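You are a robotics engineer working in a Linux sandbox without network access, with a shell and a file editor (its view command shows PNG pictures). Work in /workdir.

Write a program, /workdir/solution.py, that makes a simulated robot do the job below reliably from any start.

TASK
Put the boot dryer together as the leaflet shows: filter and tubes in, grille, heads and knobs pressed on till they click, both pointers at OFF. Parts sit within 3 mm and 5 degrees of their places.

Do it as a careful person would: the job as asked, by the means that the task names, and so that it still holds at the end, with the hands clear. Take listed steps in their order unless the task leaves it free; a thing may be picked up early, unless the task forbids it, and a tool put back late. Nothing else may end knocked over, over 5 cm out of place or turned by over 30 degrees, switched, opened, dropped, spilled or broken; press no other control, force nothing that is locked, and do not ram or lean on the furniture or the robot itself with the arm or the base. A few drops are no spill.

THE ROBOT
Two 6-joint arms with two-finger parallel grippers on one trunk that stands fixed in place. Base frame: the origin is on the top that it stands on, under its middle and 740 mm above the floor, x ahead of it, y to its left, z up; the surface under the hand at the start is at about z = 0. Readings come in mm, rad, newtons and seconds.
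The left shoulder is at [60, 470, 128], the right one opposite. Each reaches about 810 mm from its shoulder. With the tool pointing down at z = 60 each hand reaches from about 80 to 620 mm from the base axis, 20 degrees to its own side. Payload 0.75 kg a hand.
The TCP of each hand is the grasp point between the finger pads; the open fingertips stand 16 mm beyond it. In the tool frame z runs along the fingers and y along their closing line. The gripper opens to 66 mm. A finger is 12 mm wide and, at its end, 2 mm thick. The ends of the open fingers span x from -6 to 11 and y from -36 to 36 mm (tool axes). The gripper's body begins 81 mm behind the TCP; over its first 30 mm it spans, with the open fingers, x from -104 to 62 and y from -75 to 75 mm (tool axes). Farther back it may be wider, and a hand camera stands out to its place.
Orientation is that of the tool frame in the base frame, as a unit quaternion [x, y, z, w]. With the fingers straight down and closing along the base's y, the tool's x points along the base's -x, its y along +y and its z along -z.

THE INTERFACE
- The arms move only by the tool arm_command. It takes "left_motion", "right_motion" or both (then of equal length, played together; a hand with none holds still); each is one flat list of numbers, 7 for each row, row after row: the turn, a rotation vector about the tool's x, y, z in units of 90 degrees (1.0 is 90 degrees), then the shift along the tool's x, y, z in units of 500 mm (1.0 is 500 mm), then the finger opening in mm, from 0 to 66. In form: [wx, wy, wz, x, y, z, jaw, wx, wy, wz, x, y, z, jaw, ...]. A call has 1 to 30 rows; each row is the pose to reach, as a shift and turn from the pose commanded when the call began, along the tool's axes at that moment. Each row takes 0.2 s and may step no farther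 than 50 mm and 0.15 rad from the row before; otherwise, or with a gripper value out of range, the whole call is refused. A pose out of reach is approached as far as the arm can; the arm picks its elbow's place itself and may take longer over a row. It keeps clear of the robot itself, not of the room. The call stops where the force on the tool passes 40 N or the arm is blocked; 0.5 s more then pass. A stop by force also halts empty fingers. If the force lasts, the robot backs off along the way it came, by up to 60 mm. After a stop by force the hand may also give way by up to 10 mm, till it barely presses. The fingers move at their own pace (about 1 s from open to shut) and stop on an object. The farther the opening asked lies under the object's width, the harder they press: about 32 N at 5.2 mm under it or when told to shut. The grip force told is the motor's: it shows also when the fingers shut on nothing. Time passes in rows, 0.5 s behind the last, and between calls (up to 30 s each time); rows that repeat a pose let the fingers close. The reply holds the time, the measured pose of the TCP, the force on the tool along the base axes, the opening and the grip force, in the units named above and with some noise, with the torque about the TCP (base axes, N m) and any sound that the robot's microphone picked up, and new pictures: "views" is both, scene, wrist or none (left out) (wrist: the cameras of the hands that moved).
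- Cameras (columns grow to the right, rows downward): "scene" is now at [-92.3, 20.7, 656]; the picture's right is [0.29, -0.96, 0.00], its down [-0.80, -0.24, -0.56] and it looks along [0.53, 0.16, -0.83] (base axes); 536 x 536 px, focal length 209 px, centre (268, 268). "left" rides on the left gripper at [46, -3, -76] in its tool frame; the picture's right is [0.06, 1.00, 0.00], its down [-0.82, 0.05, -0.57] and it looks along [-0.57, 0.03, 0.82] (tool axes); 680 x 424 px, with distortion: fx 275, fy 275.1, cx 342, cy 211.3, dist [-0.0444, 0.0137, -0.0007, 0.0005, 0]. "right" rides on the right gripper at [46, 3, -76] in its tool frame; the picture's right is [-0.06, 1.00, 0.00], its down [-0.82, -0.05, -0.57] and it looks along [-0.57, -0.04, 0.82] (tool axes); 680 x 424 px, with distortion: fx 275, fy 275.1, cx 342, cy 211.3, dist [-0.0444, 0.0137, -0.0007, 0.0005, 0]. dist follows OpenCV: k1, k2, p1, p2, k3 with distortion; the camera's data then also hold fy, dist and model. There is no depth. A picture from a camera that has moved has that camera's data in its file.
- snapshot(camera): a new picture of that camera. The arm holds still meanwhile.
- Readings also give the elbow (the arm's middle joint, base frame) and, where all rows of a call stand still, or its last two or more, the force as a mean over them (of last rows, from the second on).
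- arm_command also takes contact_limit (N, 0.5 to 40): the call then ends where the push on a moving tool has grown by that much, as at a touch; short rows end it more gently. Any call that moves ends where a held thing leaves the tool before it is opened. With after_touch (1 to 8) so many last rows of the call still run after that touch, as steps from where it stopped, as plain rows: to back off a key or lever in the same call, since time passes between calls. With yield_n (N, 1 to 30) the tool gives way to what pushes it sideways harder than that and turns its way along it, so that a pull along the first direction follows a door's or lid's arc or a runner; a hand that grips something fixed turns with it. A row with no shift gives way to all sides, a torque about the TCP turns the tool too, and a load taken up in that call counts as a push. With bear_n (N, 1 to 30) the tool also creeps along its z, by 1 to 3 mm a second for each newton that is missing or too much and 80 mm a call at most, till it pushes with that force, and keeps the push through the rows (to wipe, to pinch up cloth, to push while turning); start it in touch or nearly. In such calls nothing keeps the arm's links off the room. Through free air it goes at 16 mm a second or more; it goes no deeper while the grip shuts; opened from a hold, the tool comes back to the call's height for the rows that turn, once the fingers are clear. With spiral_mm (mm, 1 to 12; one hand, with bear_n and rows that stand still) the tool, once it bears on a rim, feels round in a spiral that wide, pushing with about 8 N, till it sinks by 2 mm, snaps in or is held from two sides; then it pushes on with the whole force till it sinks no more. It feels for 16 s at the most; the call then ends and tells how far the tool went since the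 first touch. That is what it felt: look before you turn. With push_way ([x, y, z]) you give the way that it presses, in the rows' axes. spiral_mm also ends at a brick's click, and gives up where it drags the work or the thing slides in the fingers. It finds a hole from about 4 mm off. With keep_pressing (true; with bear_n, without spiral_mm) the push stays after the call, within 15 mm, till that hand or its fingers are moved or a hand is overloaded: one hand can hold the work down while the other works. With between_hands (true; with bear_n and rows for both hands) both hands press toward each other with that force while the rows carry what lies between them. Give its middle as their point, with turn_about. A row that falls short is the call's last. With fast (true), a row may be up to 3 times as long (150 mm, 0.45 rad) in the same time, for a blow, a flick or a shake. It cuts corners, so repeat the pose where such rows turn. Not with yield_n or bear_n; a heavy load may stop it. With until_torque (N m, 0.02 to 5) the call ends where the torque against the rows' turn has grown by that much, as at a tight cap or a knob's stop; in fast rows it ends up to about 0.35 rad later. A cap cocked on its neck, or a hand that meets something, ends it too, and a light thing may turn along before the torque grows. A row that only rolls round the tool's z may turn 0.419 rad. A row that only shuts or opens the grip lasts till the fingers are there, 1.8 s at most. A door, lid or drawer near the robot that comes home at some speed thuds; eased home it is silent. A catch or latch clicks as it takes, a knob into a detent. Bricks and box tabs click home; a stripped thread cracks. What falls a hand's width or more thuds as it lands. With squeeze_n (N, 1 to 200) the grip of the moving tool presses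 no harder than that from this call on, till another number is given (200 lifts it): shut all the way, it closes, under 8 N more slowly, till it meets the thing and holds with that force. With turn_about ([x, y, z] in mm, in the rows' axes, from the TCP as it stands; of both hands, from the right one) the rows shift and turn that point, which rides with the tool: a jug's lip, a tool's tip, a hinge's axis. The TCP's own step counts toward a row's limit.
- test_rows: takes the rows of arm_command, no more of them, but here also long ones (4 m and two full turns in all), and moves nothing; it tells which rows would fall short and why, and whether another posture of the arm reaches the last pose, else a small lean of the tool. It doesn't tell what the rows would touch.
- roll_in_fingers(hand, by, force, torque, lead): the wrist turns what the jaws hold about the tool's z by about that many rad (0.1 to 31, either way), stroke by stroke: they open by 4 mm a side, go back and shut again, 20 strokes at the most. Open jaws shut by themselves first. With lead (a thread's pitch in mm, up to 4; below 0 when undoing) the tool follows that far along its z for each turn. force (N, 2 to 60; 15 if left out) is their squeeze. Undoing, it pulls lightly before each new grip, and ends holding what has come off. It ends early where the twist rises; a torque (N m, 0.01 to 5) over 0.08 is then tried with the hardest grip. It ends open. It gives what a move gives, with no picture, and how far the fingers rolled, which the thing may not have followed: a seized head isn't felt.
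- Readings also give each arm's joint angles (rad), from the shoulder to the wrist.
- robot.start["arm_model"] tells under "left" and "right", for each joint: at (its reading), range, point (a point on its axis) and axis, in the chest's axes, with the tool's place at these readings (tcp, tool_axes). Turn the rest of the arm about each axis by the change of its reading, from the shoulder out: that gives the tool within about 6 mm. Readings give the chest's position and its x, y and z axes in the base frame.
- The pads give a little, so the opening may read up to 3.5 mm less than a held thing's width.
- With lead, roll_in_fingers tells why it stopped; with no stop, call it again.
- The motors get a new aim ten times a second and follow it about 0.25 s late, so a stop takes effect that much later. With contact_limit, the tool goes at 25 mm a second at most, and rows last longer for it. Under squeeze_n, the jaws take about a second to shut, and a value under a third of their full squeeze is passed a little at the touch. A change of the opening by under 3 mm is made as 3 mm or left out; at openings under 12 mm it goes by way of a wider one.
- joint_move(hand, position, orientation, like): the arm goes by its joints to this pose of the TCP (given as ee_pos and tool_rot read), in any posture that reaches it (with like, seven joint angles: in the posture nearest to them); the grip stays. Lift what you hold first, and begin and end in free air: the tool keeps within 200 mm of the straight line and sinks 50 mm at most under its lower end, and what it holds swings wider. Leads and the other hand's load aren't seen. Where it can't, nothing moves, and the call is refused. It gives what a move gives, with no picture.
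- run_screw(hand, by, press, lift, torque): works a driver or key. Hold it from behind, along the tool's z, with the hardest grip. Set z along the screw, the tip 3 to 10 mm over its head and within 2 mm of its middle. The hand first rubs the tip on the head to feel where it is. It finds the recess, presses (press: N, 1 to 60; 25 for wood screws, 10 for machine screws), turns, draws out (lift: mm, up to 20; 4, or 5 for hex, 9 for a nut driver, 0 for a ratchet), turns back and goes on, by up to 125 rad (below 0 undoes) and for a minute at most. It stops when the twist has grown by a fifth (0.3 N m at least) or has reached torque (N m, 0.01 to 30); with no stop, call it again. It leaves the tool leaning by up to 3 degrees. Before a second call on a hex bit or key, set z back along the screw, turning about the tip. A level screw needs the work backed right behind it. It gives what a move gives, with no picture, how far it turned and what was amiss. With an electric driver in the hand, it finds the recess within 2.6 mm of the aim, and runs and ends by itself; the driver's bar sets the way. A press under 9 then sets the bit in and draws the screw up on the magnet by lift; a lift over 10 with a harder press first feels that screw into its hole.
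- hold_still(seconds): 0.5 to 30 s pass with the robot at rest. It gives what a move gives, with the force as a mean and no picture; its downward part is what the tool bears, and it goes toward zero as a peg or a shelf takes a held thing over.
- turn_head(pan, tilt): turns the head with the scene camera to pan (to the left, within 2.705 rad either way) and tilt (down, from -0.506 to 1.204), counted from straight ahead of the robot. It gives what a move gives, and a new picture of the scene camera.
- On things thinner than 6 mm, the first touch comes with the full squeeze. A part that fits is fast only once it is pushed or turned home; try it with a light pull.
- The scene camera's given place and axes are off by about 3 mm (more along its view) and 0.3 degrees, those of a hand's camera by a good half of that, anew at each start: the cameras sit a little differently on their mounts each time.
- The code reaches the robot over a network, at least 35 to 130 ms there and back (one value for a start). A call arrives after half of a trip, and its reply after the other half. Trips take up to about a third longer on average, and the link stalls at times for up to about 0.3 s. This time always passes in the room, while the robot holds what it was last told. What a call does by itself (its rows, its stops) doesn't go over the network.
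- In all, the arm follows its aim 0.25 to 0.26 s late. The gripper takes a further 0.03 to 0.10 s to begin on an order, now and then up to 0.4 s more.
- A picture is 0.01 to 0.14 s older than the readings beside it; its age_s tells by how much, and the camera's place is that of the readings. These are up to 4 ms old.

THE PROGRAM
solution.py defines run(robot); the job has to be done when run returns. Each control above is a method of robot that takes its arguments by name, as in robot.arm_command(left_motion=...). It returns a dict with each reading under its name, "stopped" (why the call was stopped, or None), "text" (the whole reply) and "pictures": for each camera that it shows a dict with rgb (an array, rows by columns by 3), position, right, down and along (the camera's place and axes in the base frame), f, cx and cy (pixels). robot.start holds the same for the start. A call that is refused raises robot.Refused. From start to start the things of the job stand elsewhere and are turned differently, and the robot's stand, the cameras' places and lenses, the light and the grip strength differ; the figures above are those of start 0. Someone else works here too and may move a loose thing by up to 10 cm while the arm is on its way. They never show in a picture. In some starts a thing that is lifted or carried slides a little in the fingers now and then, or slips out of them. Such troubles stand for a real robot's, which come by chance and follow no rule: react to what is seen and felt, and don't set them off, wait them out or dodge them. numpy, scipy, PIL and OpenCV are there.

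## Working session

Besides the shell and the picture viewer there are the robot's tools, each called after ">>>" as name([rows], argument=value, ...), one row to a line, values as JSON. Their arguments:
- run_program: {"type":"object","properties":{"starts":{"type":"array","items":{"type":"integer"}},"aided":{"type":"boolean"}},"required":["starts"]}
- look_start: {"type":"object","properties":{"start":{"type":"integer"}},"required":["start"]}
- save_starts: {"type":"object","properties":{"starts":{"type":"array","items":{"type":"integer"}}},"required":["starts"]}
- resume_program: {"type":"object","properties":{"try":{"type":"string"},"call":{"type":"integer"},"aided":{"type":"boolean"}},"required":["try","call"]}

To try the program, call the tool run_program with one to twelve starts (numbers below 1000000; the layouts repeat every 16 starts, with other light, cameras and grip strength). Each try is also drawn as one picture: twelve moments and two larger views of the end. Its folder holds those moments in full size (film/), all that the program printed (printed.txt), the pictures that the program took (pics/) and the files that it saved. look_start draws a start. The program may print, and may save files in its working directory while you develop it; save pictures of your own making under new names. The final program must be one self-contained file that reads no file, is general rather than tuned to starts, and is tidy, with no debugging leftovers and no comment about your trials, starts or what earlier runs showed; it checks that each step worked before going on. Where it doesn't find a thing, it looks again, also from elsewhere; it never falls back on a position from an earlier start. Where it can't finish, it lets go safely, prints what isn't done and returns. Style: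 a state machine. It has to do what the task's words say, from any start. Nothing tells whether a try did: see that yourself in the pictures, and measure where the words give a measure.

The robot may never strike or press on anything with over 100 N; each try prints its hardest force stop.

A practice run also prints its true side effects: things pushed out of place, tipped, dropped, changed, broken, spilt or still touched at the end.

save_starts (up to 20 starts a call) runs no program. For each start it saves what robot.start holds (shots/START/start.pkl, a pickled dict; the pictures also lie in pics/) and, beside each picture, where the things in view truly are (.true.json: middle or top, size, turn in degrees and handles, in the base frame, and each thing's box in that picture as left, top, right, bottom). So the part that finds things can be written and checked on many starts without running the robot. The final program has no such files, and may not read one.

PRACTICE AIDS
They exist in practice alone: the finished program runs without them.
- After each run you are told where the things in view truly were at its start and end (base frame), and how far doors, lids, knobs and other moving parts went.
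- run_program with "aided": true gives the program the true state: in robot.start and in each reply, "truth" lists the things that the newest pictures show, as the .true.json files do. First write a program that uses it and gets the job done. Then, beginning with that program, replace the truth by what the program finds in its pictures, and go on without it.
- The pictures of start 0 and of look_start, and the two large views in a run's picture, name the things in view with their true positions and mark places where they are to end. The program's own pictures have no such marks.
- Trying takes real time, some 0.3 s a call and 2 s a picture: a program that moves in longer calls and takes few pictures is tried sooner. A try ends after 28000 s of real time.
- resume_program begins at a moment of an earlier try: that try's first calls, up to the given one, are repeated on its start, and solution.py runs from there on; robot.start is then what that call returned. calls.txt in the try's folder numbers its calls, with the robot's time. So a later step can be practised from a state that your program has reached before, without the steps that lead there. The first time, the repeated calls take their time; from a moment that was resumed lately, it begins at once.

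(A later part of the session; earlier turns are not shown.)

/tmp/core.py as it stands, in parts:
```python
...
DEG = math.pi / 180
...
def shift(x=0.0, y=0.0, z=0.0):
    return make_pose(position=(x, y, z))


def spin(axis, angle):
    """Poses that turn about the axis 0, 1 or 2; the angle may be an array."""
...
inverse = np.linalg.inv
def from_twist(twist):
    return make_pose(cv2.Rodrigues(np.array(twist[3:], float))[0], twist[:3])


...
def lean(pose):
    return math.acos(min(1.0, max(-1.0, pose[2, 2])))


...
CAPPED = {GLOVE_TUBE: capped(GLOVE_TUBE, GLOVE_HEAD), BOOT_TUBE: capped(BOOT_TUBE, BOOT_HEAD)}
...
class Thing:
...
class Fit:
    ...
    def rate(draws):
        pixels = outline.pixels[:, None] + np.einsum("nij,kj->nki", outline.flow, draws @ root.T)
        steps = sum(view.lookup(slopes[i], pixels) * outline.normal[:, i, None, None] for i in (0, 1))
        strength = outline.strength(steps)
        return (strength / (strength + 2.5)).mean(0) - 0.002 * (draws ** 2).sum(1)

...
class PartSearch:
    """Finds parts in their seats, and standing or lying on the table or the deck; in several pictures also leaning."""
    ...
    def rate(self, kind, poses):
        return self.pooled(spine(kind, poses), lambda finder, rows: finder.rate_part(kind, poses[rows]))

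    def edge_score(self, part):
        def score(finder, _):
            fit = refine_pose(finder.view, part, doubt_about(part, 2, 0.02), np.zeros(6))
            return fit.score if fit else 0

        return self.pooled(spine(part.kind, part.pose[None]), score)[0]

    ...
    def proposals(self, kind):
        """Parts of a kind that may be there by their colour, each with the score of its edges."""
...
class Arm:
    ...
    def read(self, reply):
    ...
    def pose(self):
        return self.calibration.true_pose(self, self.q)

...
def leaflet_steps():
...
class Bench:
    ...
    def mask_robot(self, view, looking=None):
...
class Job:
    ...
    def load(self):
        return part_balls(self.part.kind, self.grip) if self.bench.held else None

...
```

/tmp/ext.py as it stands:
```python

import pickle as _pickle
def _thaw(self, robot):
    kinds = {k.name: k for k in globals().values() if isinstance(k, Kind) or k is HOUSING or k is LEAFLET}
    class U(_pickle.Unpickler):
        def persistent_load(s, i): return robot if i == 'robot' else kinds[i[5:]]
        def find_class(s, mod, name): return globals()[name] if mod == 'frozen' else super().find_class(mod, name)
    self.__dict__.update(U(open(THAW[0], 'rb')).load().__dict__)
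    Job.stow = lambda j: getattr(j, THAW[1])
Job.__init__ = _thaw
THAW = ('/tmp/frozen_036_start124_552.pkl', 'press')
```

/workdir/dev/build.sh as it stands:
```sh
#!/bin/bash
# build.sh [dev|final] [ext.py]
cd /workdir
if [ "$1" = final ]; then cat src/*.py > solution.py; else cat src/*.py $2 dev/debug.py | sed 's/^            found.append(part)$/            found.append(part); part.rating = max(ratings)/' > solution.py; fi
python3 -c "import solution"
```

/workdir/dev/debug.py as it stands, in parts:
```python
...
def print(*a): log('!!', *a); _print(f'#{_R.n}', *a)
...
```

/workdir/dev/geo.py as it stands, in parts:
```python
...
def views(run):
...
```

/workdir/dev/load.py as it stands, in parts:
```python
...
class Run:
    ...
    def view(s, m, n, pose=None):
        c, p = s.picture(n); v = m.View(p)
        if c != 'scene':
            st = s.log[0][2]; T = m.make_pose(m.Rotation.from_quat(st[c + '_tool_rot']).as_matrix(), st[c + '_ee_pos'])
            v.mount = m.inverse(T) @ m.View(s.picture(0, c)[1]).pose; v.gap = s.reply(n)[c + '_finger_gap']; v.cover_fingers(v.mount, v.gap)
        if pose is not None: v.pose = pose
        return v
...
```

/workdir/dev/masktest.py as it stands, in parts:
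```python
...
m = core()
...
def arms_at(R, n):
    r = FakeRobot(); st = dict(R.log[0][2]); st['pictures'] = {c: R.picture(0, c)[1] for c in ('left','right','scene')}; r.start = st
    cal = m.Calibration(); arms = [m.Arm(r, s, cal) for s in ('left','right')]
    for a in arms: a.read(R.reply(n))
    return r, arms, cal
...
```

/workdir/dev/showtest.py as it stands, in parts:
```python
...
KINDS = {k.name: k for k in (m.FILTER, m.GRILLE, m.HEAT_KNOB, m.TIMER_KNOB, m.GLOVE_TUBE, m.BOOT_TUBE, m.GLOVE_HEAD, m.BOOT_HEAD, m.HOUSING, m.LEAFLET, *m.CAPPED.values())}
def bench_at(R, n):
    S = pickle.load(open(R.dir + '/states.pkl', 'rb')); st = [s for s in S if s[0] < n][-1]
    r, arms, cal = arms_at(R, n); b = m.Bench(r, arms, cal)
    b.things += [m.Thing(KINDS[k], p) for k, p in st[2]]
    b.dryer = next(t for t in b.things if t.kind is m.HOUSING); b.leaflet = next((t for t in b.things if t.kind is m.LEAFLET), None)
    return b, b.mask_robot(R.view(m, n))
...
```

```bash
cd /workdir && cat dev/showtest.py; cat dev/debug.py; cat dev/over.py; cat src/c_vision.py
```

```text
import sys; sys.path.insert(0,'/workdir/dev')
from masktest import *
KINDS = {k.name: k for k in (m.FILTER, m.GRILLE, m.HEAT_KNOB, m.TIMER_KNOB, m.GLOVE_TUBE, m.BOOT_TUBE, m.GLOVE_HEAD, m.BOOT_HEAD, m.HOUSING, m.LEAFLET, *m.CAPPED.values())}
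def bench_at(R, n):
    S = pickle.load(open(R.dir + '/states.pkl', 'rb')); st = [s for s in S if s[0] < n][-1]
    r, arms, cal = arms_at(R, n); b = m.Bench(r, arms, cal)
    b.things += [m.Thing(KINDS[k], p) for k, p in st[2]]
    b.dryer = next(t for t in b.things if t.kind is m.HOUSING); b.leaflet = next((t for t in b.things if t.kind is m.LEAFLET), None)
    return b, b.mask_robot(R.view(m, n))
if __name__ == '__main__':
    out = []
    for a in sys.argv[1:]:
        name, n = a.split(':'); R = Run(name); n = int(n); b, v = bench_at(R, n)
        img = np.ascontiguousarray(R.picture(n)[1]['rgb'][..., ::-1]); F = m.Finder(v, [b.dryer, b.leaflet])
        c = v.project(b.dryer.pose[:3, 3] + (0, 0, 90)).astype(int); crop = lambda im: cv2.resize(im[c[1]-50:c[1]+40, c[0]-60:c[0]+60], None, fx=5, fy=5, interpolation=cv2.INTER_NEAREST)
        A = crop(img); W = crop(np.repeat((F.maps['white'] * 255).astype(np.uint8)[..., None], 3, 2))
        for p in b.things:
            if p.kind not in (m.HOUSING, m.LEAFLET) and not b.shows(v, p):
                core = v.project(m.apply(p.pose, np.outer(np.linspace(0.25, 0.7, 5) * p.kind.height, m.UP)))
                print(a, p.kind.name, p.pose[:3, 3], v.lookup(F.tones, core).round(2).tolist())
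                for q in core: cv2.circle(A, tuple(((q - c + (60.5, 50.5)) * 5).astype(int)), 2, (0, 0, 255), -1)
        out.append(np.vstack([A, W]))
    cv2.imwrite('/tmp/a.png', np.hstack(out))

# ================= development wrapper =================
import pickle as _pk, os as _os, time as _time
np.set_printoptions(precision=1, suppress=True, linewidth=200)
_LOG = open('trace.txt', 'w') if __name__ != 'solution' or not _os.path.exists('dev') else None
_print = print
def log(*a): _print(*a, file=_LOG, flush=True)
def print(*a): log('!!', *a); _print(f'#{_R.n}', *a)
class _Rec:
    def __init__(s, robot):
        s._r = robot; s.start = robot.start; s.Refused = robot.Refused; s.log = [('start', {}, s._strip(robot.start))]; s.n = 0; s.truth = robot.start.get('truth'); s.clock = 0
    def _strip(s, r):
        r = dict(r)
        if 'pictures' in r: r['pictures'] = {c: {k: (v if k != 'rgb' else int(np.asarray(v)[::7, ::7].astype(int).sum())) for k, v in p.items()} for c, p in r['pictures'].items()}
        return r
    def __getattr__(s, name):
        def call(**kw):
            r = getattr(s._r, name)(**kw); s.n += 1; s.log.append((name, kw, s._strip(r)))
            s.truth = r.get('truth', s.truth); s.clock = r.get('clock', s.clock)
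            if name != 'snapshot':
                extra = [l for l in r['text'].split('\n') if not l.startswith(('clock', 'left_', 'right_', 'chest', 'head pan', 'left joints allow', 'right joints allow'))]
                if extra or r['stopped']: log(f'   #{s.n} t={s.clock} {name}', {k: v for k, v in kw.items() if 'motion' not in k}, '|', ' / '.join(extra)[:300])
            return r
        return call
_R = None
_fit_thing = fit_thing
def fit_thing(view, thing, covariance):
    f = _fit_thing(view, thing, covariance)
    if f: log(f'   #{_R.n} fit{"" if view.size[0] == 680 else "-scene"} {thing.kind.name}: m={f.matched:.2f} n={f.count} s={f.score:.2f} d={f.twist[:3]} {np.degrees(f.twist[3:])}')
    else: log(f'   #{_R.n} fit {thing.kind.name}: none')
    _R.fits.append((_R.n, thing.kind.name, thing.pose.copy(), covariance, view.pose.copy(), [(o.kind.name, o.pose.copy()) for o in view.blockers if o is not thing], f and dict(vars(f))))
    return f
def _tr(p):
    c = apply(p.pose, (0, 0, p.kind.height / 2)); T = [o for o in (_R.truth or []) if o['name'] == p.kind.name]
    if not T: return ''
    o = min(T, key=lambda o: np.linalg.norm(o['centre'] - c)); return f" truth {o['centre']} yaw {o['yaw']} tilt {o['tilt']}"
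def _desc(p): return f"{p.kind.name}@{apply(p.pose, (0, 0, p.kind.height / 2))} lean {lean(p.pose) / DEG:.0f} yaw {heading(p.pose) / DEG:.1f}"
def _wrap(cls, name, after=None, before=None):
    f = getattr(cls, name)
    def g(self, *a, **k):
        if before: before(self, *a, **k)
        r = f(self, *a, **k)
        if after: after(self, r, *a, **k)
        return r
    g.__name__ = name; setattr(cls, name, g)
def _state(name):
    def before(j):
        log(f'#{_R.n} t={_R.clock} cpu={_time.process_time():.0f} {name.upper()}' + (f' {j.arm.side} {_desc(j.part)} tilt {180 - lean(j.tool) / DEG:.0f} aside={j.aside is not None}' if name == 'approach' else ''))
        _R.states.append((_R.n, name, [(t.kind.name, t.pose.copy()) for t in j.bench.things]))
    _wrap(Job, name, before=before)
for _n in 'stow survey calibrate search choose inspect approach take lift carry align press stroke release twist verify check_over tamp put_aside follow_slip recover give_up'.split(): _state(_n)
_wrap(PartSearch, 'find', lambda s, r, kinds, least: log(f'   #{_R.n} search', [k.name for k in kinds] if len(kinds) < 5 else len(kinds), least, *[f'\n      {_desc(p)} r={p.rating:.2f}{_tr(p)}' for p in r]))
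_wrap(Bench, 'lose', lambda s, r, p: log('   lost', _desc(p)))
_wrap(Arm, 'settle', lambda s, r, pose, point, *a, **k: log('   settled', apply(s.pose, point) - apply(pose, point), np.degrees(to_twist(s.pose @ inverse(pose))[3:]), f'#{_R.n}'))
_wrap(Arm, 'push', lambda s, r, pose, trail, force: log(f'   #{_R.n} push {force:.0f} h={s.pose[2, 3] - _J.over(0)[2, 3]:.1f} off', apply(s.pose, _J.grip[:3, 3])[:2] - apply(pose, _J.grip[:3, 3])[:2], 'F', s.force, 'gap', s.gap))
_wrap(Job, 'look_in_hand', lambda j, r: log('   pads in part', apply(inverse(j.grip), PAD * UP), 'gap', j.arm.gap, _desc(j.part), _tr(j.part)))
_wrap(Job, 'verify', lambda j, r: log('   RESULT', _desc(j.part), 'rel', (inverse(j.bench.goal(j.step)) @ j.part.pose)[:3, 3], r.__name__, f'turn {heading(inverse(j.bench.goal(j.step)) @ j.part.pose) / DEG:.1f}', _tr(j.part)))
_wrap(Job, 'check_tube', before=lambda j, step, seen: log('   CHECK', seen, _desc(step.part), 'rel', (inverse(j.bench.goal(step)) @ step.part.pose)[:3, 3], f'lean {lean(step.part.pose) / DEG:.1f}'))
def run(robot):
    global _R, _J
    _R = _Rec(robot); _R.fits = []; _R.states = []
    try: _J = Job(_R); _J.run()
    except Exception:
        import traceback; log(traceback.format_exc()); raise
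    finally: _pk.dump((_R.log, _R.fits), open('log.pkl', 'wb')); _pk.dump(_R.states, open('states.pkl', 'wb')); _print(f'calls {_R.n} cpu {_time.process_time():.0f}')
import sys; sys.path.insert(0,'/workdir/dev')
from showtest import *
# over.py RUN:call [x0,y0,x1,y1] : whole picture with all the fits of that call drawn
name, n = sys.argv[1].split(':'); R = Run(name); n = int(n)
box = [int(v) for v in sys.argv[2].split(',')] if len(sys.argv) > 2 else None
img = np.ascontiguousarray(R.picture(n)[1]['rgb'][..., ::-1]); s = 2 if not box else max(2, int(1100 / (box[2] - box[0])))
img = cv2.resize(img, None, fx=s, fy=s, interpolation=cv2.INTER_CUBIC)
last = {f[1]: f for f in R.fits if f[0] == n}
K = dict(KINDS); K['dryer base'] = m.HOUSING; K['leaflet'] = m.LEAFLET
for f in last.values():
    v = R.view(m, n, f[4]); v.blockers = [m.Thing(K[a], p) for a, p in f[5]]
    P = f[2] @ m.from_twist(f[6]['twist']) if f[6] else f[2]
    for p in m.Outline(v, m.Thing(K[f[1]], P), P).pixels: cv2.circle(img, tuple(((p + .5) * s - .5).round().astype(int)), 1, (0, 255, 0), -1)
    if f[1] == 'dryer base':
        for x, y, r, a, b in m.HOUSING.SHAFTS:
            for z in (a, b):
                for p in v.project(m.apply(P, m.circle(x, y, r, z, 12)[:, :3])): cv2.circle(img, tuple(((p + .5) * s - .5).round().astype(int)), 1, (255, 0, 255), -1)
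if box: img = img[box[1] * s:box[3] * s, box[0] * s:box[2] * s]
cv2.imwrite('/tmp/a.png', img)
# ---------------------------------------------------------------- pictures

FINGER_OUTLINE = np.array([[10.5, -0.3, 17.5], [10.5, 3, 17.5], [22.5, 28, -39], [25, 28, -46], [25, 90, -46],
                           [-24, 90, -62], [-22, 0.8, -60], [-2, -0.3, 12]])
GLARE = 230


class View:
    """A picture with its lens. Its pose is the camera's: x to the right, y down, z along the view."""

    def __init__(self, picture):
        self.rgb = cv2.GaussianBlur(np.asarray(picture["rgb"], np.float32), (0, 0), 0.6)
        self.size = np.array(self.rgb.shape[1::-1])
        self.focal = np.array([picture["f"], picture.get("fy", picture["f"])])
        self.centre = np.array([picture["cx"], picture["cy"]])
        self.lens = np.array(picture.get("dist", np.zeros(5)))
        axes = Rotation.from_matrix(np.array([picture["right"], picture["down"], picture["along"]]).T)
        self.pose = make_pose(axes.as_matrix(), picture["position"])
        self.covered = np.zeros(self.rgb.shape[:2], np.uint8)
        self.blockers = []

    def pixels(self, points):
        """Projects points that are given in the camera's frame."""
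        flat = np.clip(points[..., :2] / np.maximum(points[..., 2:], 1.0), -4, 4)
        x, y = flat[..., 0], flat[..., 1]
        k1, k2, p1, p2 = self.lens[:4]
        square = np.minimum(x * x + y * y, 2.5)
        radial = 1 + k1 * square + k2 * square ** 2
        bent = np.stack([x * radial + 2 * p1 * x * y + p2 * (square + 2 * x * x),
                         y * radial + 2 * p2 * x * y + p1 * (square + 2 * y * y)], -1)
        return bent * self.focal + self.centre

    def project(self, points):
        return self.pixels(apply(inverse(self.pose), points))

    def cover_fingers(self, mount, gap):
        for side in (-1, 1):
            outline = (FINGER_OUTLINE + (0, gap / 2, 0)) * (1, side, 1)
            dense = np.vstack([np.linspace(a, b, 8) for a, b in zip(outline, np.roll(outline, -1, 0))])
            cv2.fillPoly(self.covered, [np.round(self.pixels(apply(inverse(mount), dense))).astype(np.int32)], 1)
        self.covered = cv2.dilate(self.covered, np.ones((9, 9), np.uint8))

    def hull(self, points):
        """A mask of the pixels that the convex hull of the points fills."""
        local = apply(inverse(self.pose), points)
        mask = np.zeros_like(self.covered)
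        if (local[:, 2] > 20).sum() > 2:
            cv2.fillConvexPoly(mask, cv2.convexHull(np.round(self.pixels(local[local[:, 2] > 20])).astype(np.int32)), 1)
        return mask

    def lookup(self, image, pixels):
        index = np.clip(np.round(pixels).astype(int), 0, self.size - 1)
        return image[index[..., 1], index[..., 0]]

    def sample(self, image, pixels):
        grid = pixels.reshape(len(pixels), -1, 2).astype(np.float32)
        values = cv2.remap(image, grid[..., 0], grid[..., 1], cv2.INTER_LINEAR, borderMode=cv2.BORDER_REPLICATE)
        return values.reshape(pixels.shape[:-1] + image.shape[2:])

    def shows(self, pixels):
        inside = ((pixels > 3) & (pixels < self.size - 4)).all(-1)
        return inside & (self.lookup(self.covered, pixels) == 0)


def hidden_by(solids, points, eye, growth):
    """Which points lie behind one of the upright cylinders (x, y, radius, bottom, top), seen from the eye."""
    ray = eye - points
    rise = np.where(np.abs(ray[:, 2]) < 1e-6, 1e-6, ray[:, 2])
    run = np.maximum((ray[:, :2] ** 2).sum(1), 1e-9)
    hidden = np.zeros(len(points), bool)
    for x, y, radius, bottom, top in solids:
        ends = np.sort([(bottom - growth - points[:, 2]) / rise, (top + growth - points[:, 2]) / rise], 0)
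        offset = points[:, :2] - (x, y)
        first, last = np.maximum(ends[0], 0), np.minimum(ends[1], 1)
        share = np.clip(-(offset * ray[:, :2]).sum(1) / run, first, np.maximum(first, last))
        hidden |= (first < last) & (np.linalg.norm(offset + share[:, None] * ray[:, :2], axis=1) < radius + growth)
    return hidden


def in_sight(view, thing, points):
    """Which of the points, given in the base frame, no other known thing hides."""
    clear = np.ones(len(points), bool)
    for other in view.blockers:
        if other is not thing:
            local = inverse(other.pose)
            own, eye = apply(local, points), apply(local, view.pose[:3, 3])
            clear &= ~hidden_by(other.kind.solids, own, eye, 1.0)
            if other.kind is HOUSING:
                clear &= ~HOUSING.hides(own, eye)
    return clear


class Outline:
    """The visible edges of a thing at a trial pose, as they fall into a picture."""

    def __init__(self, view, thing, pose):
        local = inverse(view.pose) @ pose
        eye = inverse(local)[:3, 3]
        edges = thing.kind.edges(eye)
        edges = edges[~hidden_by(thing.kind.solids, edges[:, :3], eye, -0.05)]
        pixels = view.pixels(apply(local, edges[:, :3]))
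        edges = edges[view.shows(pixels) & in_sight(view, thing, apply(pose, edges[:, :3]))]
        points = edges[:, :3]
        self.pixels = view.pixels(apply(local, points))

        def flow(directions):
            return (view.pixels(apply(local, points + 0.01 * directions)) - self.pixels) / 0.01

        self.along = unit(flow(edges[:, 3:6]))
        self.normal = self.along[:, ::-1] * (-1, 1)
        self.polarity = np.sign((flow(edges[:, 6:]) * self.normal).sum(1))
        self.flow = np.stack([flow(axis) for axis in np.eye(3)]
                             + [flow(np.cross(axis, points) / 100) * 100 for axis in np.eye(3)], -1)

    def strength(self, steps):
        """How strong an edge of the expected sort each colour step across the outline is."""
        polarity = self.polarity.reshape((-1,) + (1,) * (steps.ndim - 2))
        return np.where(polarity == 0, np.sqrt((steps ** 2).mean(-1)), np.maximum(polarity * steps.mean(-1), 0))

    def profiles(self, view, reach):
        """The edge strength on a short line across each sample, in half pixels."""
        offsets = np.arange(-reach - 1, reach + 1.1, 0.5)
        line = self.pixels[:, None] + self.normal[:, None] * offsets[:, None]
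        colours = sum(view.sample(view.rgb, line + aside * self.along[:, None]) for aside in (-1, 0, 1)) / 3
        strength = self.strength(colours[:, 2:] - colours[:, :-2])
        return offsets[1:-1], strength * view.shows(line[:, 1:-1])


@dataclass
class Fit:
    """Count is the number of outline samples that tell something, and matched their share that lies on edges."""
    twist: np.ndarray
    covariance: np.ndarray
    matched: float
    count: int
    score: float


def rough_poses(view, thing, covariance):
    """A few twists within the uncertainty that lay the thing's outline on edges of the picture."""
    outline = Outline(view, thing, thing.pose)
    if len(outline.pixels) < 12:
        return []
    root = np.linalg.cholesky(covariance)
    doubt = np.sqrt(((outline.flow @ root) ** 2).sum((1, 2)).mean())
    starts = [np.zeros(6)]
    if doubt < 2:
        return starts
    smooth = cv2.GaussianBlur(view.rgb, (0, 0), min(2.2, 0.7 + doubt / 8))
    slopes = [cv2.Sobel(smooth, -1, *order) / 8 * (view.covered == 0)[..., None] for order in ((1, 0), (0, 1))]
    random = np.random.default_rng(0)

    def rate(draws):
        pixels = outline.pixels[:, None] + np.einsum("nij,kj->nki", outline.flow, draws @ root.T)
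        steps = sum(view.lookup(slopes[i], pixels) * outline.normal[:, i, None, None] for i in (0, 1))
        strength = outline.strength(steps)
        return (strength / (strength + 2.5)).mean(0) - 0.002 * (draws ** 2).sum(1)

    draws = random.normal(size=(int(min(5000, 400 + 12 * doubt ** 2)), 6)) * 1.4
    rating = rate(draws)
    for _ in range(3):
        best = draws[rating.argmax()]
        for scale in (4, 2):
            near = best + random.normal(size=(120, 6)) * min(0.7, scale / doubt)
            near[0] = best
            best = near[rate(near).argmax()]
        starts.append(root @ best)
        apart = np.abs(outline.flow[::6] @ root @ (draws - best).T).max(1).mean(0)
        rating[apart < 4] = -1
    return starts


def refine_pose(view, thing, covariance, twist):
    prior = inverse(covariance)
    for width in (2.5, 1.2, 0.7):
        outline = Outline(view, thing, thing.pose @ from_twist(twist))
        count = len(outline.pixels)
        if count < 12:
            return None
        offsets, strength = outline.profiles(view, math.ceil(2.5 * width))
        before, middle, after = strength[:, :-2], strength[:, 1:-1], strength[:, 2:]
        peaks = np.where((middle >= before) & (middle > after) & (middle > 1.5), middle / (middle + 5), 0)
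        places = offsets[1:-1] + 0.25 * (before - after) / np.minimum(before - 2 * middle + after, -1e-6)
        jacobian = np.einsum("ni,nij->nj", outline.normal, outline.flow)
        step, rows = np.zeros(6), np.arange(count)
        for _ in range(5):
            misses = np.where(peaks > 0, places, 99) - (jacobian @ step)[:, None]
            support = peaks / (1 + (misses / width) ** 2) ** 2
            chosen = support.argmax(1)
            weight, miss = support[rows, chosen], misses[rows, chosen]
            information = jacobian.T @ (jacobian * weight[:, None])
            step += np.linalg.solve(information + prior, jacobian.T @ (weight * miss) - prior @ (twist + step))
        twist = to_twist(from_twist(twist) @ from_twist(step))
    found = (np.abs(miss) < 0.8) & (peaks[rows, chosen] > 0.3)
    burnt_out = ~found & (view.lookup(view.rgb, outline.pixels).min(-1) > GLARE)
    telling = count - round(0.75 * burnt_out.sum())
    score = (weight.sum() - 0.5 * twist @ prior @ twist) / (count + 20)
    return Fit(twist, inverse(information + prior), float(found.sum() / telling), telling, score)


def fit_thing(view, thing, covariance):
    """The twist that takes the thing's pose to where the picture shows it, or None if it is out of view."""
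    fits = [refine_pose(view, thing, covariance, start) for start in rough_poses(view, thing, covariance)]
    return max((fit for fit in fits if fit), key=lambda fit: fit.score, default=None)


def right_way_round(view, part):
    """By how many edge samples the picture speaks for the part's ends being as they are thought, and not swapped."""
    view = copy.copy(view)
    view.blockers = [thing for thing in view.blockers if thing is not part]
    fits = [refine_pose(view, Thing(Marked(part.kind), pose), spread(1, 1, 1, 0.01, 0.01, 0.001), np.zeros(6))
            for pose in (part.pose, part.pose @ part.kind.flip)]
    return np.subtract(*[(fit.matched - 0.5) * fit.count if fit else 0.0 for fit in fits])


def pointer_angle(view, knob):
    """The way that the stripe on a knob points, in the knob's frame, or None if it doesn't show."""
    def green(angles, along, across):
        points = np.c_[grid(along, across), np.full(len(along) * len(across), knob.kind.height + 0.4)]
        pixels = view.project(apply(knob.pose, points @ spin(2, -angles)[:, :3, :3]))
        return view.sample(view.rgb, pixels)[..., 1] * (1 if knob.kind.colour == "red" else -1)

    if unit(apply(inverse(knob.pose), view.pose[:3, 3]) - knob.kind.height * UP)[2] < math.sin(18 * DEG):
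        return None
    angles, along, across = np.arange(0, 360, 2) * DEG, np.linspace(5.5, 13, 12), np.linspace(-3.5, 3.5, 29)
    rays = green(angles, along, [-1, 0, 1]).mean(1)
    plain, angle = np.median(rays), angles[rays.argmax()]
    if rays.max() - plain < 20:
        return None
    stripe = green(np.array([angle]), along, across).reshape(len(along), -1) - plain
    weight = np.maximum(stripe - 0.4 * stripe.max(1, keepdims=True), 1e-6)
    return angle + math.atan(np.polyfit(along, weight @ across / weight.sum(1), 1)[0])
```

```bash
cd /workdir && cat dev/masktest.py | head -40; cat dev/load.py; cat dev/looktest.py | head -60
```

```text
import sys; sys.path.insert(0,'/workdir/dev')
from load import *
m = core()
class FakeRobot:
    pass
def arms_at(R, n):
    r = FakeRobot(); st = dict(R.log[0][2]); st['pictures'] = {c: R.picture(0, c)[1] for c in ('left','right','scene')}; r.start = st
    cal = m.Calibration(); arms = [m.Arm(r, s, cal) for s in ('left','right')]
    for a in arms: a.read(R.reply(n))
    return r, arms, cal
if __name__ == '__main__':
    R = Run(sys.argv[1]); out = []
    for n in map(int, sys.argv[2:]):
        r, arms, cal = arms_at(R, n)
        b = m.Bench(r, arms, cal); v = b.mask_robot(R.view(m, n))
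        img = cv2.resize(np.ascontiguousarray(R.picture(n)[1]['rgb'][..., ::-1]), None, fx=2, fy=2, interpolation=cv2.INTER_CUBIC)
        cs, _ = cv2.findContours(cv2.resize(v.covered, None, fx=2, fy=2, interpolation=cv2.INTER_NEAREST), cv2.RETR_LIST, cv2.CHAIN_APPROX_NONE)
        cv2.drawContours(img, cs, -1, (0,0,255), 1)
        for a in arms:
            e, w, t = a.kinematics.frames(a.q)
            P = v.project(np.array([a.kinematics.shoulder, e[:3,3], w[:3,3], t[:3,3]])) * 2
            cv2.polylines(img, [P.astype(np.int32)], False, (0,255,0), 1)
        out.append(img[150:850, 100:900])
    cv2.imwrite('/tmp/mask.png', np.hstack(out))
import sys, pickle, glob, os, importlib.util, numpy as np, cv2
np.set_printoptions(precision=2, suppress=True, linewidth=200)
def core():
    src = ''.join(open(f).read() for f in sorted(glob.glob('/workdir/src/*.py')))
    open('/tmp/core.py', 'w').write(src)
    spec = importlib.util.spec_from_file_location('core', '/tmp/core.py'); m = importlib.util.module_from_spec(spec); sys.modules['core'] = m; spec.loader.exec_module(m); return m
class Run:
    def __init__(s, name):
        s.dir = glob.glob(f'/workdir/runs/{name}*')[0] if not os.path.isdir(f'/workdir/runs/{name}') else f'/workdir/runs/{name}'
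        s.log, s.fits = pickle.load(open(s.dir + '/log.pkl', 'rb')); s.files = {}
        left = {c: sorted(glob.glob(f'{s.dir}/pics/*_{c}.png'), key=lambda f: int(os.path.basename(f).split('_')[0])) for c in ('left', 'right', 'scene')}
        for n, (name, kw, r) in enumerate(s.log):
            for c in r.get('pictures', {}):
                if left[c]: s.files[n, c] = left[c].pop(0)
    def picture(s, n, c=None):
        P = s.log[n][2]['pictures']; c = c or list(P)[0]
        rgb = cv2.imread(s.files[n, c])[..., ::-1]
        assert int(rgb[::7, ::7].astype(int).sum()) == P[c]['rgb'], (n, c, s.files[n, c])
        return c, {**P[c], 'rgb': rgb}
    def reply(s, n):
        while 'clock' not in s.log[n][2]: n -= 1
        return s.log[n][2]
    def view(s, m, n, pose=None):
        c, p = s.picture(n); v = m.View(p)
        if c != 'scene':
            st = s.log[0][2]; T = m.make_pose(m.Rotation.from_quat(st[c + '_tool_rot']).as_matrix(), st[c + '_ee_pos'])
            v.mount = m.inverse(T) @ m.View(s.picture(0, c)[1]).pose; v.gap = s.reply(n)[c + '_finger_gap']; v.cover_fingers(v.mount, v.gap)
        if pose is not None: v.pose = pose
        return v
import json
def shot(i):
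    st = pickle.load(open(f'/workdir/shots/{i}/start.pkl', 'rb')); T = json.load(open(f'/workdir/shots/{i}/pics/000_scene.true.json'))
    return st, (T if isinstance(T, list) else T.get('things', T))
SHOTS = sorted(int(os.path.basename(d)) for d in glob.glob('/workdir/shots/*'))
import sys, time; sys.path.insert(0,'/workdir/dev')
from showtest import *
out = []
for a in sys.argv[1:]:
    name, n = a.split(':'); R = Run(name); b, v = bench_at(R, int(n))
    J = m.Job.__new__(m.Job); J.bench = b; J.arms = b.arms; J.planner = m.Planner(b.arms, b.things); J.planner.floor = 280
    spots = m.grid(np.arange(-100, 700, 10), np.arange(-600, 600, 10), [0]); spots[:, 2] = m.support(spots, b.dryer) + 15
    count = np.zeros(len(spots))
    for arm in b.arms:
        t0 = time.time(); L = J.lookouts(arm); print(arm.side, f't={time.time()-t0:.1f}')
        for p in L:
            print('  ', p[:3, 3].round(), 'tilt', round(180 - m.lean(p) / m.DEG), 'q', arm.kinematics.solve(p))
            w = J.would_see(arm, p); count += w.shows(w.project(spots)) & m.in_sight(w, None, spots) & (np.linalg.norm(spots - w.pose[:3, 3], axis=1) < 650)
    img = np.array([(0, 0, 0), (0, 0, 255), (0, 200, 255), (0, 200, 0), (255, 200, 0)], np.uint8)[np.minimum(count, 4).astype(int)].reshape(80, 120, 3)[::-1, ::-1]
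    out.append(cv2.resize(img, None, fx=4, fy=4, interpolation=cv2.INTER_NEAREST))
cv2.imwrite('/tmp/a.png', np.hstack(out))
```

```bash
cd /workdir && python3 - <<'E'
import re
s=open('dev/load.py').read()
s=s.replace("""    def picture(s, n, c=None):
""","""        s.root = s
        if (0, 'left') not in s.files or (0, 'right') not in s.files:
            s.root = Run(os.path.basename(sorted(glob.glob('/workdir/runs/*_' + s.dir.split('_')[-1]))[0]))
    def picture(s, n, c=None):
        if n == 0 and s.root is not s: return s.root.picture(0, c)
""")
s=s.replace("st = s.log[0][2]; T =","st = s.root.log[0][2]; T =")
open('dev/load.py','w').write(s)
s=open('dev/masktest.py').read()
s=s.replace("st = dict(R.log[0][2])","st = dict(R.root.log[0][2])")
open('dev/masktest.py','w').write(s)
E
python3 dev/over.py 054_start459:47 && cat > dev/searchtest.py <<'E'
import sys, time; sys.path.insert(0,'/workdir/dev')
from showtest import *
# searchtest.py RUN:first:last kind... : the search over the pictures of those calls
def search(R, a, z, kinds, least=0.5):
    b, v = bench_at(R, a + 1); views = []
    for n in range(a, z + 1):
        if not R.log[n][2].get('pictures'): continue
        c = list(R.log[n][2]['pictures'])[0]
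        r, arms, cal = arms_at(R, n); b.arms = arms
        if c == 'scene': views.append(b.mask_robot(R.view(m, n))); continue
        F = [f for f in R.fits if f[0] == n]; f = F[-1]; pose = f[4]
        if f[6] and f[6]['matched'] > 0.5 and f[6]['count'] >= 40: pose = f[2] @ m.inverse(m.from_twist(f[6]['twist'])) @ m.inverse(f[2]) @ pose
        views.append(b.mask_robot(R.view(m, n, pose), next(x for x in arms if x.side == c)))
    seats = [(st.kind, b.dryer.pose @ st.seat) for st in m.leaflet_steps() if not st.below]
    seats += [(m.CAPPED[k], p) for k, p in seats if k.tube]
    seats = [(k, p) for k, p in seats if not any(np.linalg.norm(t.pose[:3, 3] - p[:3, 3]) < 8 for t in b.things)]
    S = m.PartSearch(views, b.things, seats); t0 = time.time()
    for k in kinds:
        T = [(e + S.rate(p.kind, p.pose[None])[0], e, p) for p, e in S.proposals(KINDS[k])]
        T.sort(key=lambda t: -t[0])
        for r, e, p in T[:4]: print(f'   {r:.2f} edges {e:.2f}', p.kind.name, (p.pose @ p.kind.middle)[:3, 3].round(), f'lean {m.lean(p.pose) / m.DEG:.0f}')
    print(f'   {len(views)} views, {time.time() - t0:.1f} s')
if __name__ == '__main__':
    for a in sys.argv[2:]:
        name, f, l = a.split(':'); print(a); search(Run(name), int(f), int(l), sys.argv[1].split(','))
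E
python3 dev/searchtest.py "glove tube" 054_start459:65:93 054_start459:95:121 054_start459:123:152 054_start459:154:180
```

```text
054_start459:65:93Traceback (most recent call last):
  File "/workdir/dev/searchtest.py", line 25, in <module>
    name, f, l = a.split(':'); print(a); search(Run(name), int(f), int(l), sys.argv[1].split(','))
                                         ~~~~~~^^^^^^^^^^^^^^^^^^^^^^^^^^^^^^^^^^^^^^^^^^^^^^^^^^^
  File "/workdir/dev/searchtest.py", line 5, in search
    b, v = bench_at(R, a + 1); views = []
           ~~~~~~~~^^^^^^^^^^
  File "/workdir/dev/showtest.py", line 9, in bench_at
    return b, b.mask_robot(R.view(m, n))
                           ~~~~~~^^^^^^
  File "/workdir/dev/load.py", line 28, in view
    c, p = s.picture(n); v = m.View(p)
           ~~~~~~~~~^^^
  File "/workdir/dev/load.py", line 20, in picture
    P = s.log[n][2]['pictures']; c = c or list(P)[0]
                                          ~~~~~~~^^^
IndexError: list index out of range
```

View /tmp/a.png

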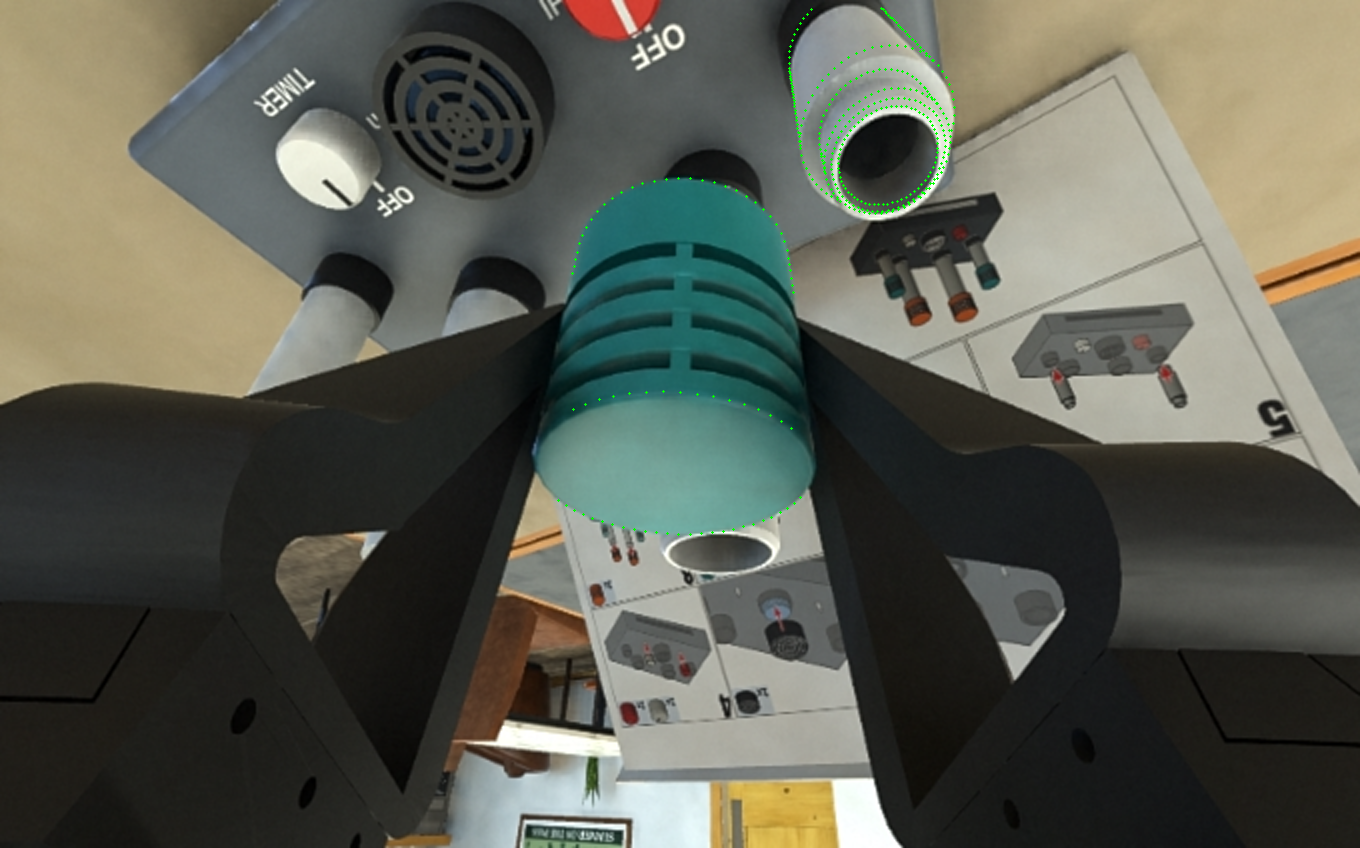

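```bash
cd /workdir && sed -i 's/b, v = bench_at(R, a + 1); views = \[\]/b, v = bench_at(R, a); views = []/' dev/searchtest.py && python3 - <<'E'
s=open('/workdir/dev/showtest.py').read()
s=s.replace("if s[0] < n][-1]","if s[0] < n][-1]")
E
python3 dev/searchtest.py "glove tube" 054_start459:65:93 054_start459:95:121 054_start459:123:152 054_start459:154:180
```

```text
054_start459:65:93
   0.90 edges 0.02 glove tube [443. 174. 154.] lean 92
   0.85 edges 0.19 glove tube [-281. -366.   16.] lean 90
   0.80 edges 0.16 glove tube [-254. -333.   16.] lean 90
   0.80 edges 0.23 glove tube [-281. -366.   16.] lean 90
   11 views, 4.9 s
054_start459:95:121
   0.84 edges 0.25 glove tube [628. 261.  16.] lean 90
   0.83 edges 0.05 glove tube [578. 253. 152.] lean 84
   0.83 edges 0.10 glove tube [ 683. -139.   16.] lean 90
   0.75 edges 0.10 glove tube [701. 262.  16.] lean 90
   11 views, 4.0 s
054_start459:123:152
   0.81 edges 0.09 glove tube [ 674. -206.  128.] lean 73
   0.80 edges 0.14 glove tube [ 631. -143.   16.] lean 90
   0.76 edges 0.11 glove tube [ 631. -143.   16.] lean 90
   0.73 edges 0.15 glove tube [625. 263.  16.] lean 90
   11 views, 4.1 s
054_start459:154:180
   1.27 edges 0.30 glove tube [450. 172. 147.] lean 10
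   0.77 edges 0.00 glove tube [450. 172. 147.] lean 170
   0.77 edges 0.01 glove tube [ 797. -143.   66.] lean 16
   0.74 edges 0.13 glove tube [ 805. -143.   55.] lean 0
   11 views, 4.3 s
```

```bash
cd /workdir && python3 - <<'E'
import sys; sys.path.insert(0,'dev'); from sub import sub
sub('d_', """    MIDDLE, REACH = (200, 0), 620

""", """    MIDDLE, REACH = (200, 0), 620
    WEDGED = np.array([shift(z=rise) @ spin(2, bearing * DEG) @ spin(1, slant * DEG)
                       for rise, slant in ((7, 6), (11, 9), (14, 12)) for bearing in range(0, 360, 15)])

""")
sub('d_', """            yield part, self.edge_score(part) - 0.05
""", """            yield part, self.edge_score(part) - 0.05
            if kind.tube and len(self.finders) > 1:
                wedged = part.pose @ self.WEDGED
                for pose in wedged[np.argsort(-self.rate(kind, wedged))[:3]]:
                    yield Thing(kind, pose), self.edge_score(Thing(kind, pose)) - 0.1
""")
E
python3 dev/searchtest.py "glove tube" 054_start459:65:93 054_start459:95:121 054_start459:123:152 054_start459:154:180
```

```text
054_start459:65:93
   0.97 edges 0.29 glove tube [449. 165. 134.] lean 12
   0.90 edges 0.02 glove tube [443. 174. 154.] lean 92
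   0.85 edges 0.19 glove tube [-281. -366.   16.] lean 90
   0.82 edges 0.14 glove tube [449. 162. 134.] lean 12
   11 views, 5.0 s
054_start459:95:121
   1.18 edges 0.27 glove tube [450. 166. 134.] lean 12
   0.90 edges 0.24 glove tube [450. 163. 134.] lean 12
   0.88 edges 0.21 glove tube [453. 166. 132.] lean 9
   0.84 edges 0.25 glove tube [628. 261.  16.] lean 90
   11 views, 4.0 s
054_start459:123:152
   1.07 edges 0.31 glove tube [450. 166. 134.] lean 12
   0.92 edges 0.19 glove tube [452. 166. 132.] lean 9
   0.81 edges 0.09 glove tube [ 674. -206.  128.] lean 73
   0.80 edges 0.13 glove tube [453. 168. 132.] lean 9
   11 views, 4.1 s
054_start459:154:180
   1.30 edges 0.44 glove tube [450. 166. 134.] lean 12
   1.27 edges 0.30 glove tube [450. 172. 147.] lean 10
   1.21 edges 0.40 glove tube [450. 163. 134.] lean 12
   1.05 edges 0.27 glove tube [452. 166. 132.] lean 9
   11 views, 4.0 s
```

```bash
cd /workdir && grep -l " SEARCH" runs/04[3-7]*/trace.txt | wc -l; for f in $(grep -l " SEARCH" runs/04[3-7]*/trace.txt); do r=$(basename $(dirname $f)); awk -v r=$r '/ SEARCH$/{a=substr($1,2)} / search \[.*1\.15/{ if (a) {print r":"a":"substr($1,2), $0; a=""}}' $f; done | cut -c1-150
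```

```text
21
043_start211:19:46    #46 search ['glove tube', 'boot head'] 1.15 
043_start211:281:308    #308 search ['glove tube'] 1.15 
043_start211:604:633    #633 search ['boot head'] 1.15 
043_start214:20:48    #48 search ['glove tube'] 1.15 
043_start216:110:137    #137 search ['heat knob'] 1.15 
043_start307:253:282    #282 search ['glove tube'] 1.15 
043_start307:422:450    #450 search ['boot tube'] 1.15 
043_start307:614:643    #643 search ['boot head'] 1.15 
043_start312:173:200    #200 search ['timer knob'] 1.15 
043_start334:549:576    #576 search ['boot head'] 1.15 
044_start401:20:51    #51 search ['glove tube'] 1.15
044_start404:19:47    #47 search ['glove tube'] 1.15
044_start406:163:189    #189 search ['boot head'] 1.15 
044_start409:390:420    #420 search ['boot tube'] 1.15
045_start413:391:420    #420 search ['boot tube'] 1.15 
045_start414:376:403    #403 search ['glove tube', 'glove tube'] 1.15 
045_start414:615:644    #644 search ['boot tube'] 1.15
045_start415:20:47    #47 search ['boot tube'] 1.15
045_start415:107:135    #135 search ['filter grille'] 1.15 
045_start417:20:48    #48 search ['glove tube'] 1.15 
045_start417:58:85    #85 search ['air filter'] 1.15 
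045_start421:141:170    #170 search ['heat knob', 'boot head'] 1.15 
045_start424:502:529    #529 search ['boot head'] 1.15 
046_start414:70:96    #96 search ['filter grille'] 1.15
046_start443:84:109    #109 search ['filter grille'] 1.15 
046_start449:20:46    #46 search ['glove tube'] 1.15
047_start458:20:47    #47 search ['glove tube'] 1.15 
047_start458:156:184    #184 search ['heat knob'] 1.15 
047_start461:125:153    #153 search ['heat knob'] 1.15 
047_start461:385:413    #413 search ['boot tube'] 1.15 
```

```bash
cd /workdir && cat > /tmp/wedge.py <<'E'
import sys; sys.path.insert(0,'/workdir/dev')
import searchtest as T
from searchtest import *
def proposals(self, kind):
    for part in [m.Thing(*seat) for seat in self.seats if seat[0] is kind]:
        wedged = part.pose @ self.WEDGED
        for pose in wedged[np.argsort(-self.rate(kind, wedged))[:1]]:
            yield m.Thing(kind, pose), self.edge_score(m.Thing(kind, pose)) - 0.1
m.PartSearch.proposals = proposals
name, f, l = sys.argv[1].split(':'); search(Run(name), int(f) + 1, int(l), ['glove tube', 'boot tube', 'glove tube with its head', 'boot tube with its head'])
E
for f in $(grep -l " SEARCH" runs/04[3-7]*/trace.txt); do r=$(basename $(dirname $f)); awk -v r=$r '/ SEARCH$/{a=substr($1,2)} / search \[.*1\.15/{ if (a) {print r":"a":"substr($1,2); a=""}}' $f; done > /tmp/searches.txt; nproc; cat /tmp/searches.txt | while read a; do echo "$a $(python3 /tmp/wedge.py $a 2>&1 | grep edges | sort -r | head -1)"; done
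```

```text
2
043_start211:19:46    0.33 edges 0.09 glove tube [421. 173. 128.] lean 6
043_start211:281:308    0.33 edges 0.01 boot tube with its head [454.  -2. 172.] lean 6
043_start211:604:633 
043_start214:20:48    0.23 edges 0.00 boot tube with its head [499. 120. 177.] lean 12
043_start216:110:137    0.21 edges 0.05 glove tube with its head [366. 231. 143.] lean 6
043_start307:253:282    0.15 edges 0.02 glove tube with its head [411. -79. 149.] lean 12
043_start307:422:450    0.25 edges 0.03 boot tube with its head [453.  -7. 175.] lean 9
043_start307:614:643 
043_start312:173:200    0.24 edges 0.02 boot tube with its head [429. 173. 177.] lean 12
043_start334:549:576 
044_start401:20:51    0.23 edges 0.03 boot tube with its head [330.  63. 172.] lean 6
044_start404:19:47    0.22 edges 0.06 boot tube with its head [483. -40. 172.] lean 6
044_start406:163:189    0.24 edges 0.05 glove tube with its head [440. 174. 143.] lean 6
044_start409:390:420    0.24 edges 0.03 boot tube with its head [481. -24. 177.] lean 12
045_start413:391:420    0.30 edges 0.06 boot tube with its head [481. -27. 175.] lean 9
045_start414:376:403    0.26 edges -0.02 glove tube with its head [471. 108. 149.] lean 12
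045_start414:615:644    0.82 edges 0.25 boot tube [510. 303. 158.] lean 9
045_start415:20:47    0.30 edges 0.09 boot tube with its head [474. -38. 172.] lean 6
045_start415:107:135    0.28 edges 0.03 boot tube with its head [456. -52. 175.] lean 9
045_start417:20:48    0.25 edges 0.04 boot tube with its head [266. -13. 172.] lean 6
045_start417:58:85    0.36 edges 0.06 boot tube with its head [362.  72. 178.] lean 12
045_start421:141:170    0.18 edges 0.04 boot tube with its head [379. -69. 172.] lean 6
045_start424:502:529 
046_start414:70:96    0.30 edges 0.03 boot tube with its head [443. 194. 177.] lean 12
046_start443:84:109    0.21 edges 0.02 glove tube with its head [451. 158. 146.] lean 9
046_start449:20:46    0.20 edges 0.02 boot tube with its head [249. -29. 177.] lean 12
047_start458:20:47    0.25 edges 0.03 boot tube with its head [422. 133. 175.] lean 9
047_start458:156:184    0.26 edges 0.05 boot tube with its head [414. 157. 172.] lean 6
047_start461:125:153    0.20 edges 0.04 boot tube with its head [495. -34. 175.] lean 9
047_start461:385:413    0.27 edges 0.04 boot tube with its head [491.  78. 172.] lean 6
```

```bash
cd /workdir && python3 dev/lint.py; dev/build.sh dev dev/extB.py && echo built
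```

```text
[]
built
```

>>> resume_program(try="047_start459", call=378)

```text
start 459: the program ran to its end; ended at 1065 s after 318 calls; force stops 0; side effects: none; picture: runs/055_start459/film.png
truly, at the start (base frame, mm): dryer base middle [435.0, 41.0, 44.0], turned -100.0 degrees; air filter middle [257.0, 196.0, 11.0], turned -16.0 degrees; boot tube middle [486.0, 402.0, 83.0], turned -114.0 degrees; boot tube middle [397.0, 272.0, 83.0], turned -14.0 degrees; glove tube middle [332.0, 343.0, 55.0], turned -9.0 degrees; glove tube middle [268.0, 310.0, 55.0], turned -44.0 degrees; filter grille middle [264.0, 108.0, 14.0], turned -76.0 degrees; heat knob middle [272.0, -133.0, 11.0], turned -27.0 degrees; timer knob middle [171.0, -140.0, 11.0], turned 95.0 degrees; boot head middle [164.0, 160.0, 25.0], turned -172.0 degrees; boot head middle [88.0, 272.0, 25.0], turned -77.0 degrees; glove head middle [127.0, -63.0, 23.0], turned -115.0 degrees; glove head middle [197.0, -31.0, 23.0], turned -84.0 degrees; leaflet middle [669.0, 61.0, 133.0], turned -89.0 degrees
truly, at the end (base frame, mm): dryer base middle [435.0, 41.0, 44.0], turned -100.0 degrees; boot tube middle [489.0, 93.0, 149.0], turned -141.0 degrees; boot tube middle [468.0, -25.0, 149.0], turned 74.0 degrees; glove tube middle [418.0, -82.0, 121.0], turned 57.0 degrees; glove tube middle [461.0, 162.0, 121.0], turned -50.0 degrees; filter grille middle [399.0, 47.0, 80.0], turned -66.0 degrees; heat knob middle [401.0, 116.0, 77.0], turned -100.0 degrees; timer knob middle [378.0, -18.0, 77.0], turned -99.0 degrees; boot head middle [469.0, -25.0, 240.0], turned 111.0 degrees; boot head middle [489.0, 93.0, 240.0], turned 63.0 degrees; glove head middle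 [418.0, -82.0, 183.0], turned -120.0 degrees; glove head middle [461.0, 162.0, 184.0], turned -1.0 degrees
#51 carry: the glove tube stands askew
#318 The boot dryer is put together.
calls 318 cpu 23
```

```bash
cd /workdir && dev/build.sh dev && rm -rf /tmp/src_v24 && cp -r src /tmp/src_v24
```

```text
(no output)
```

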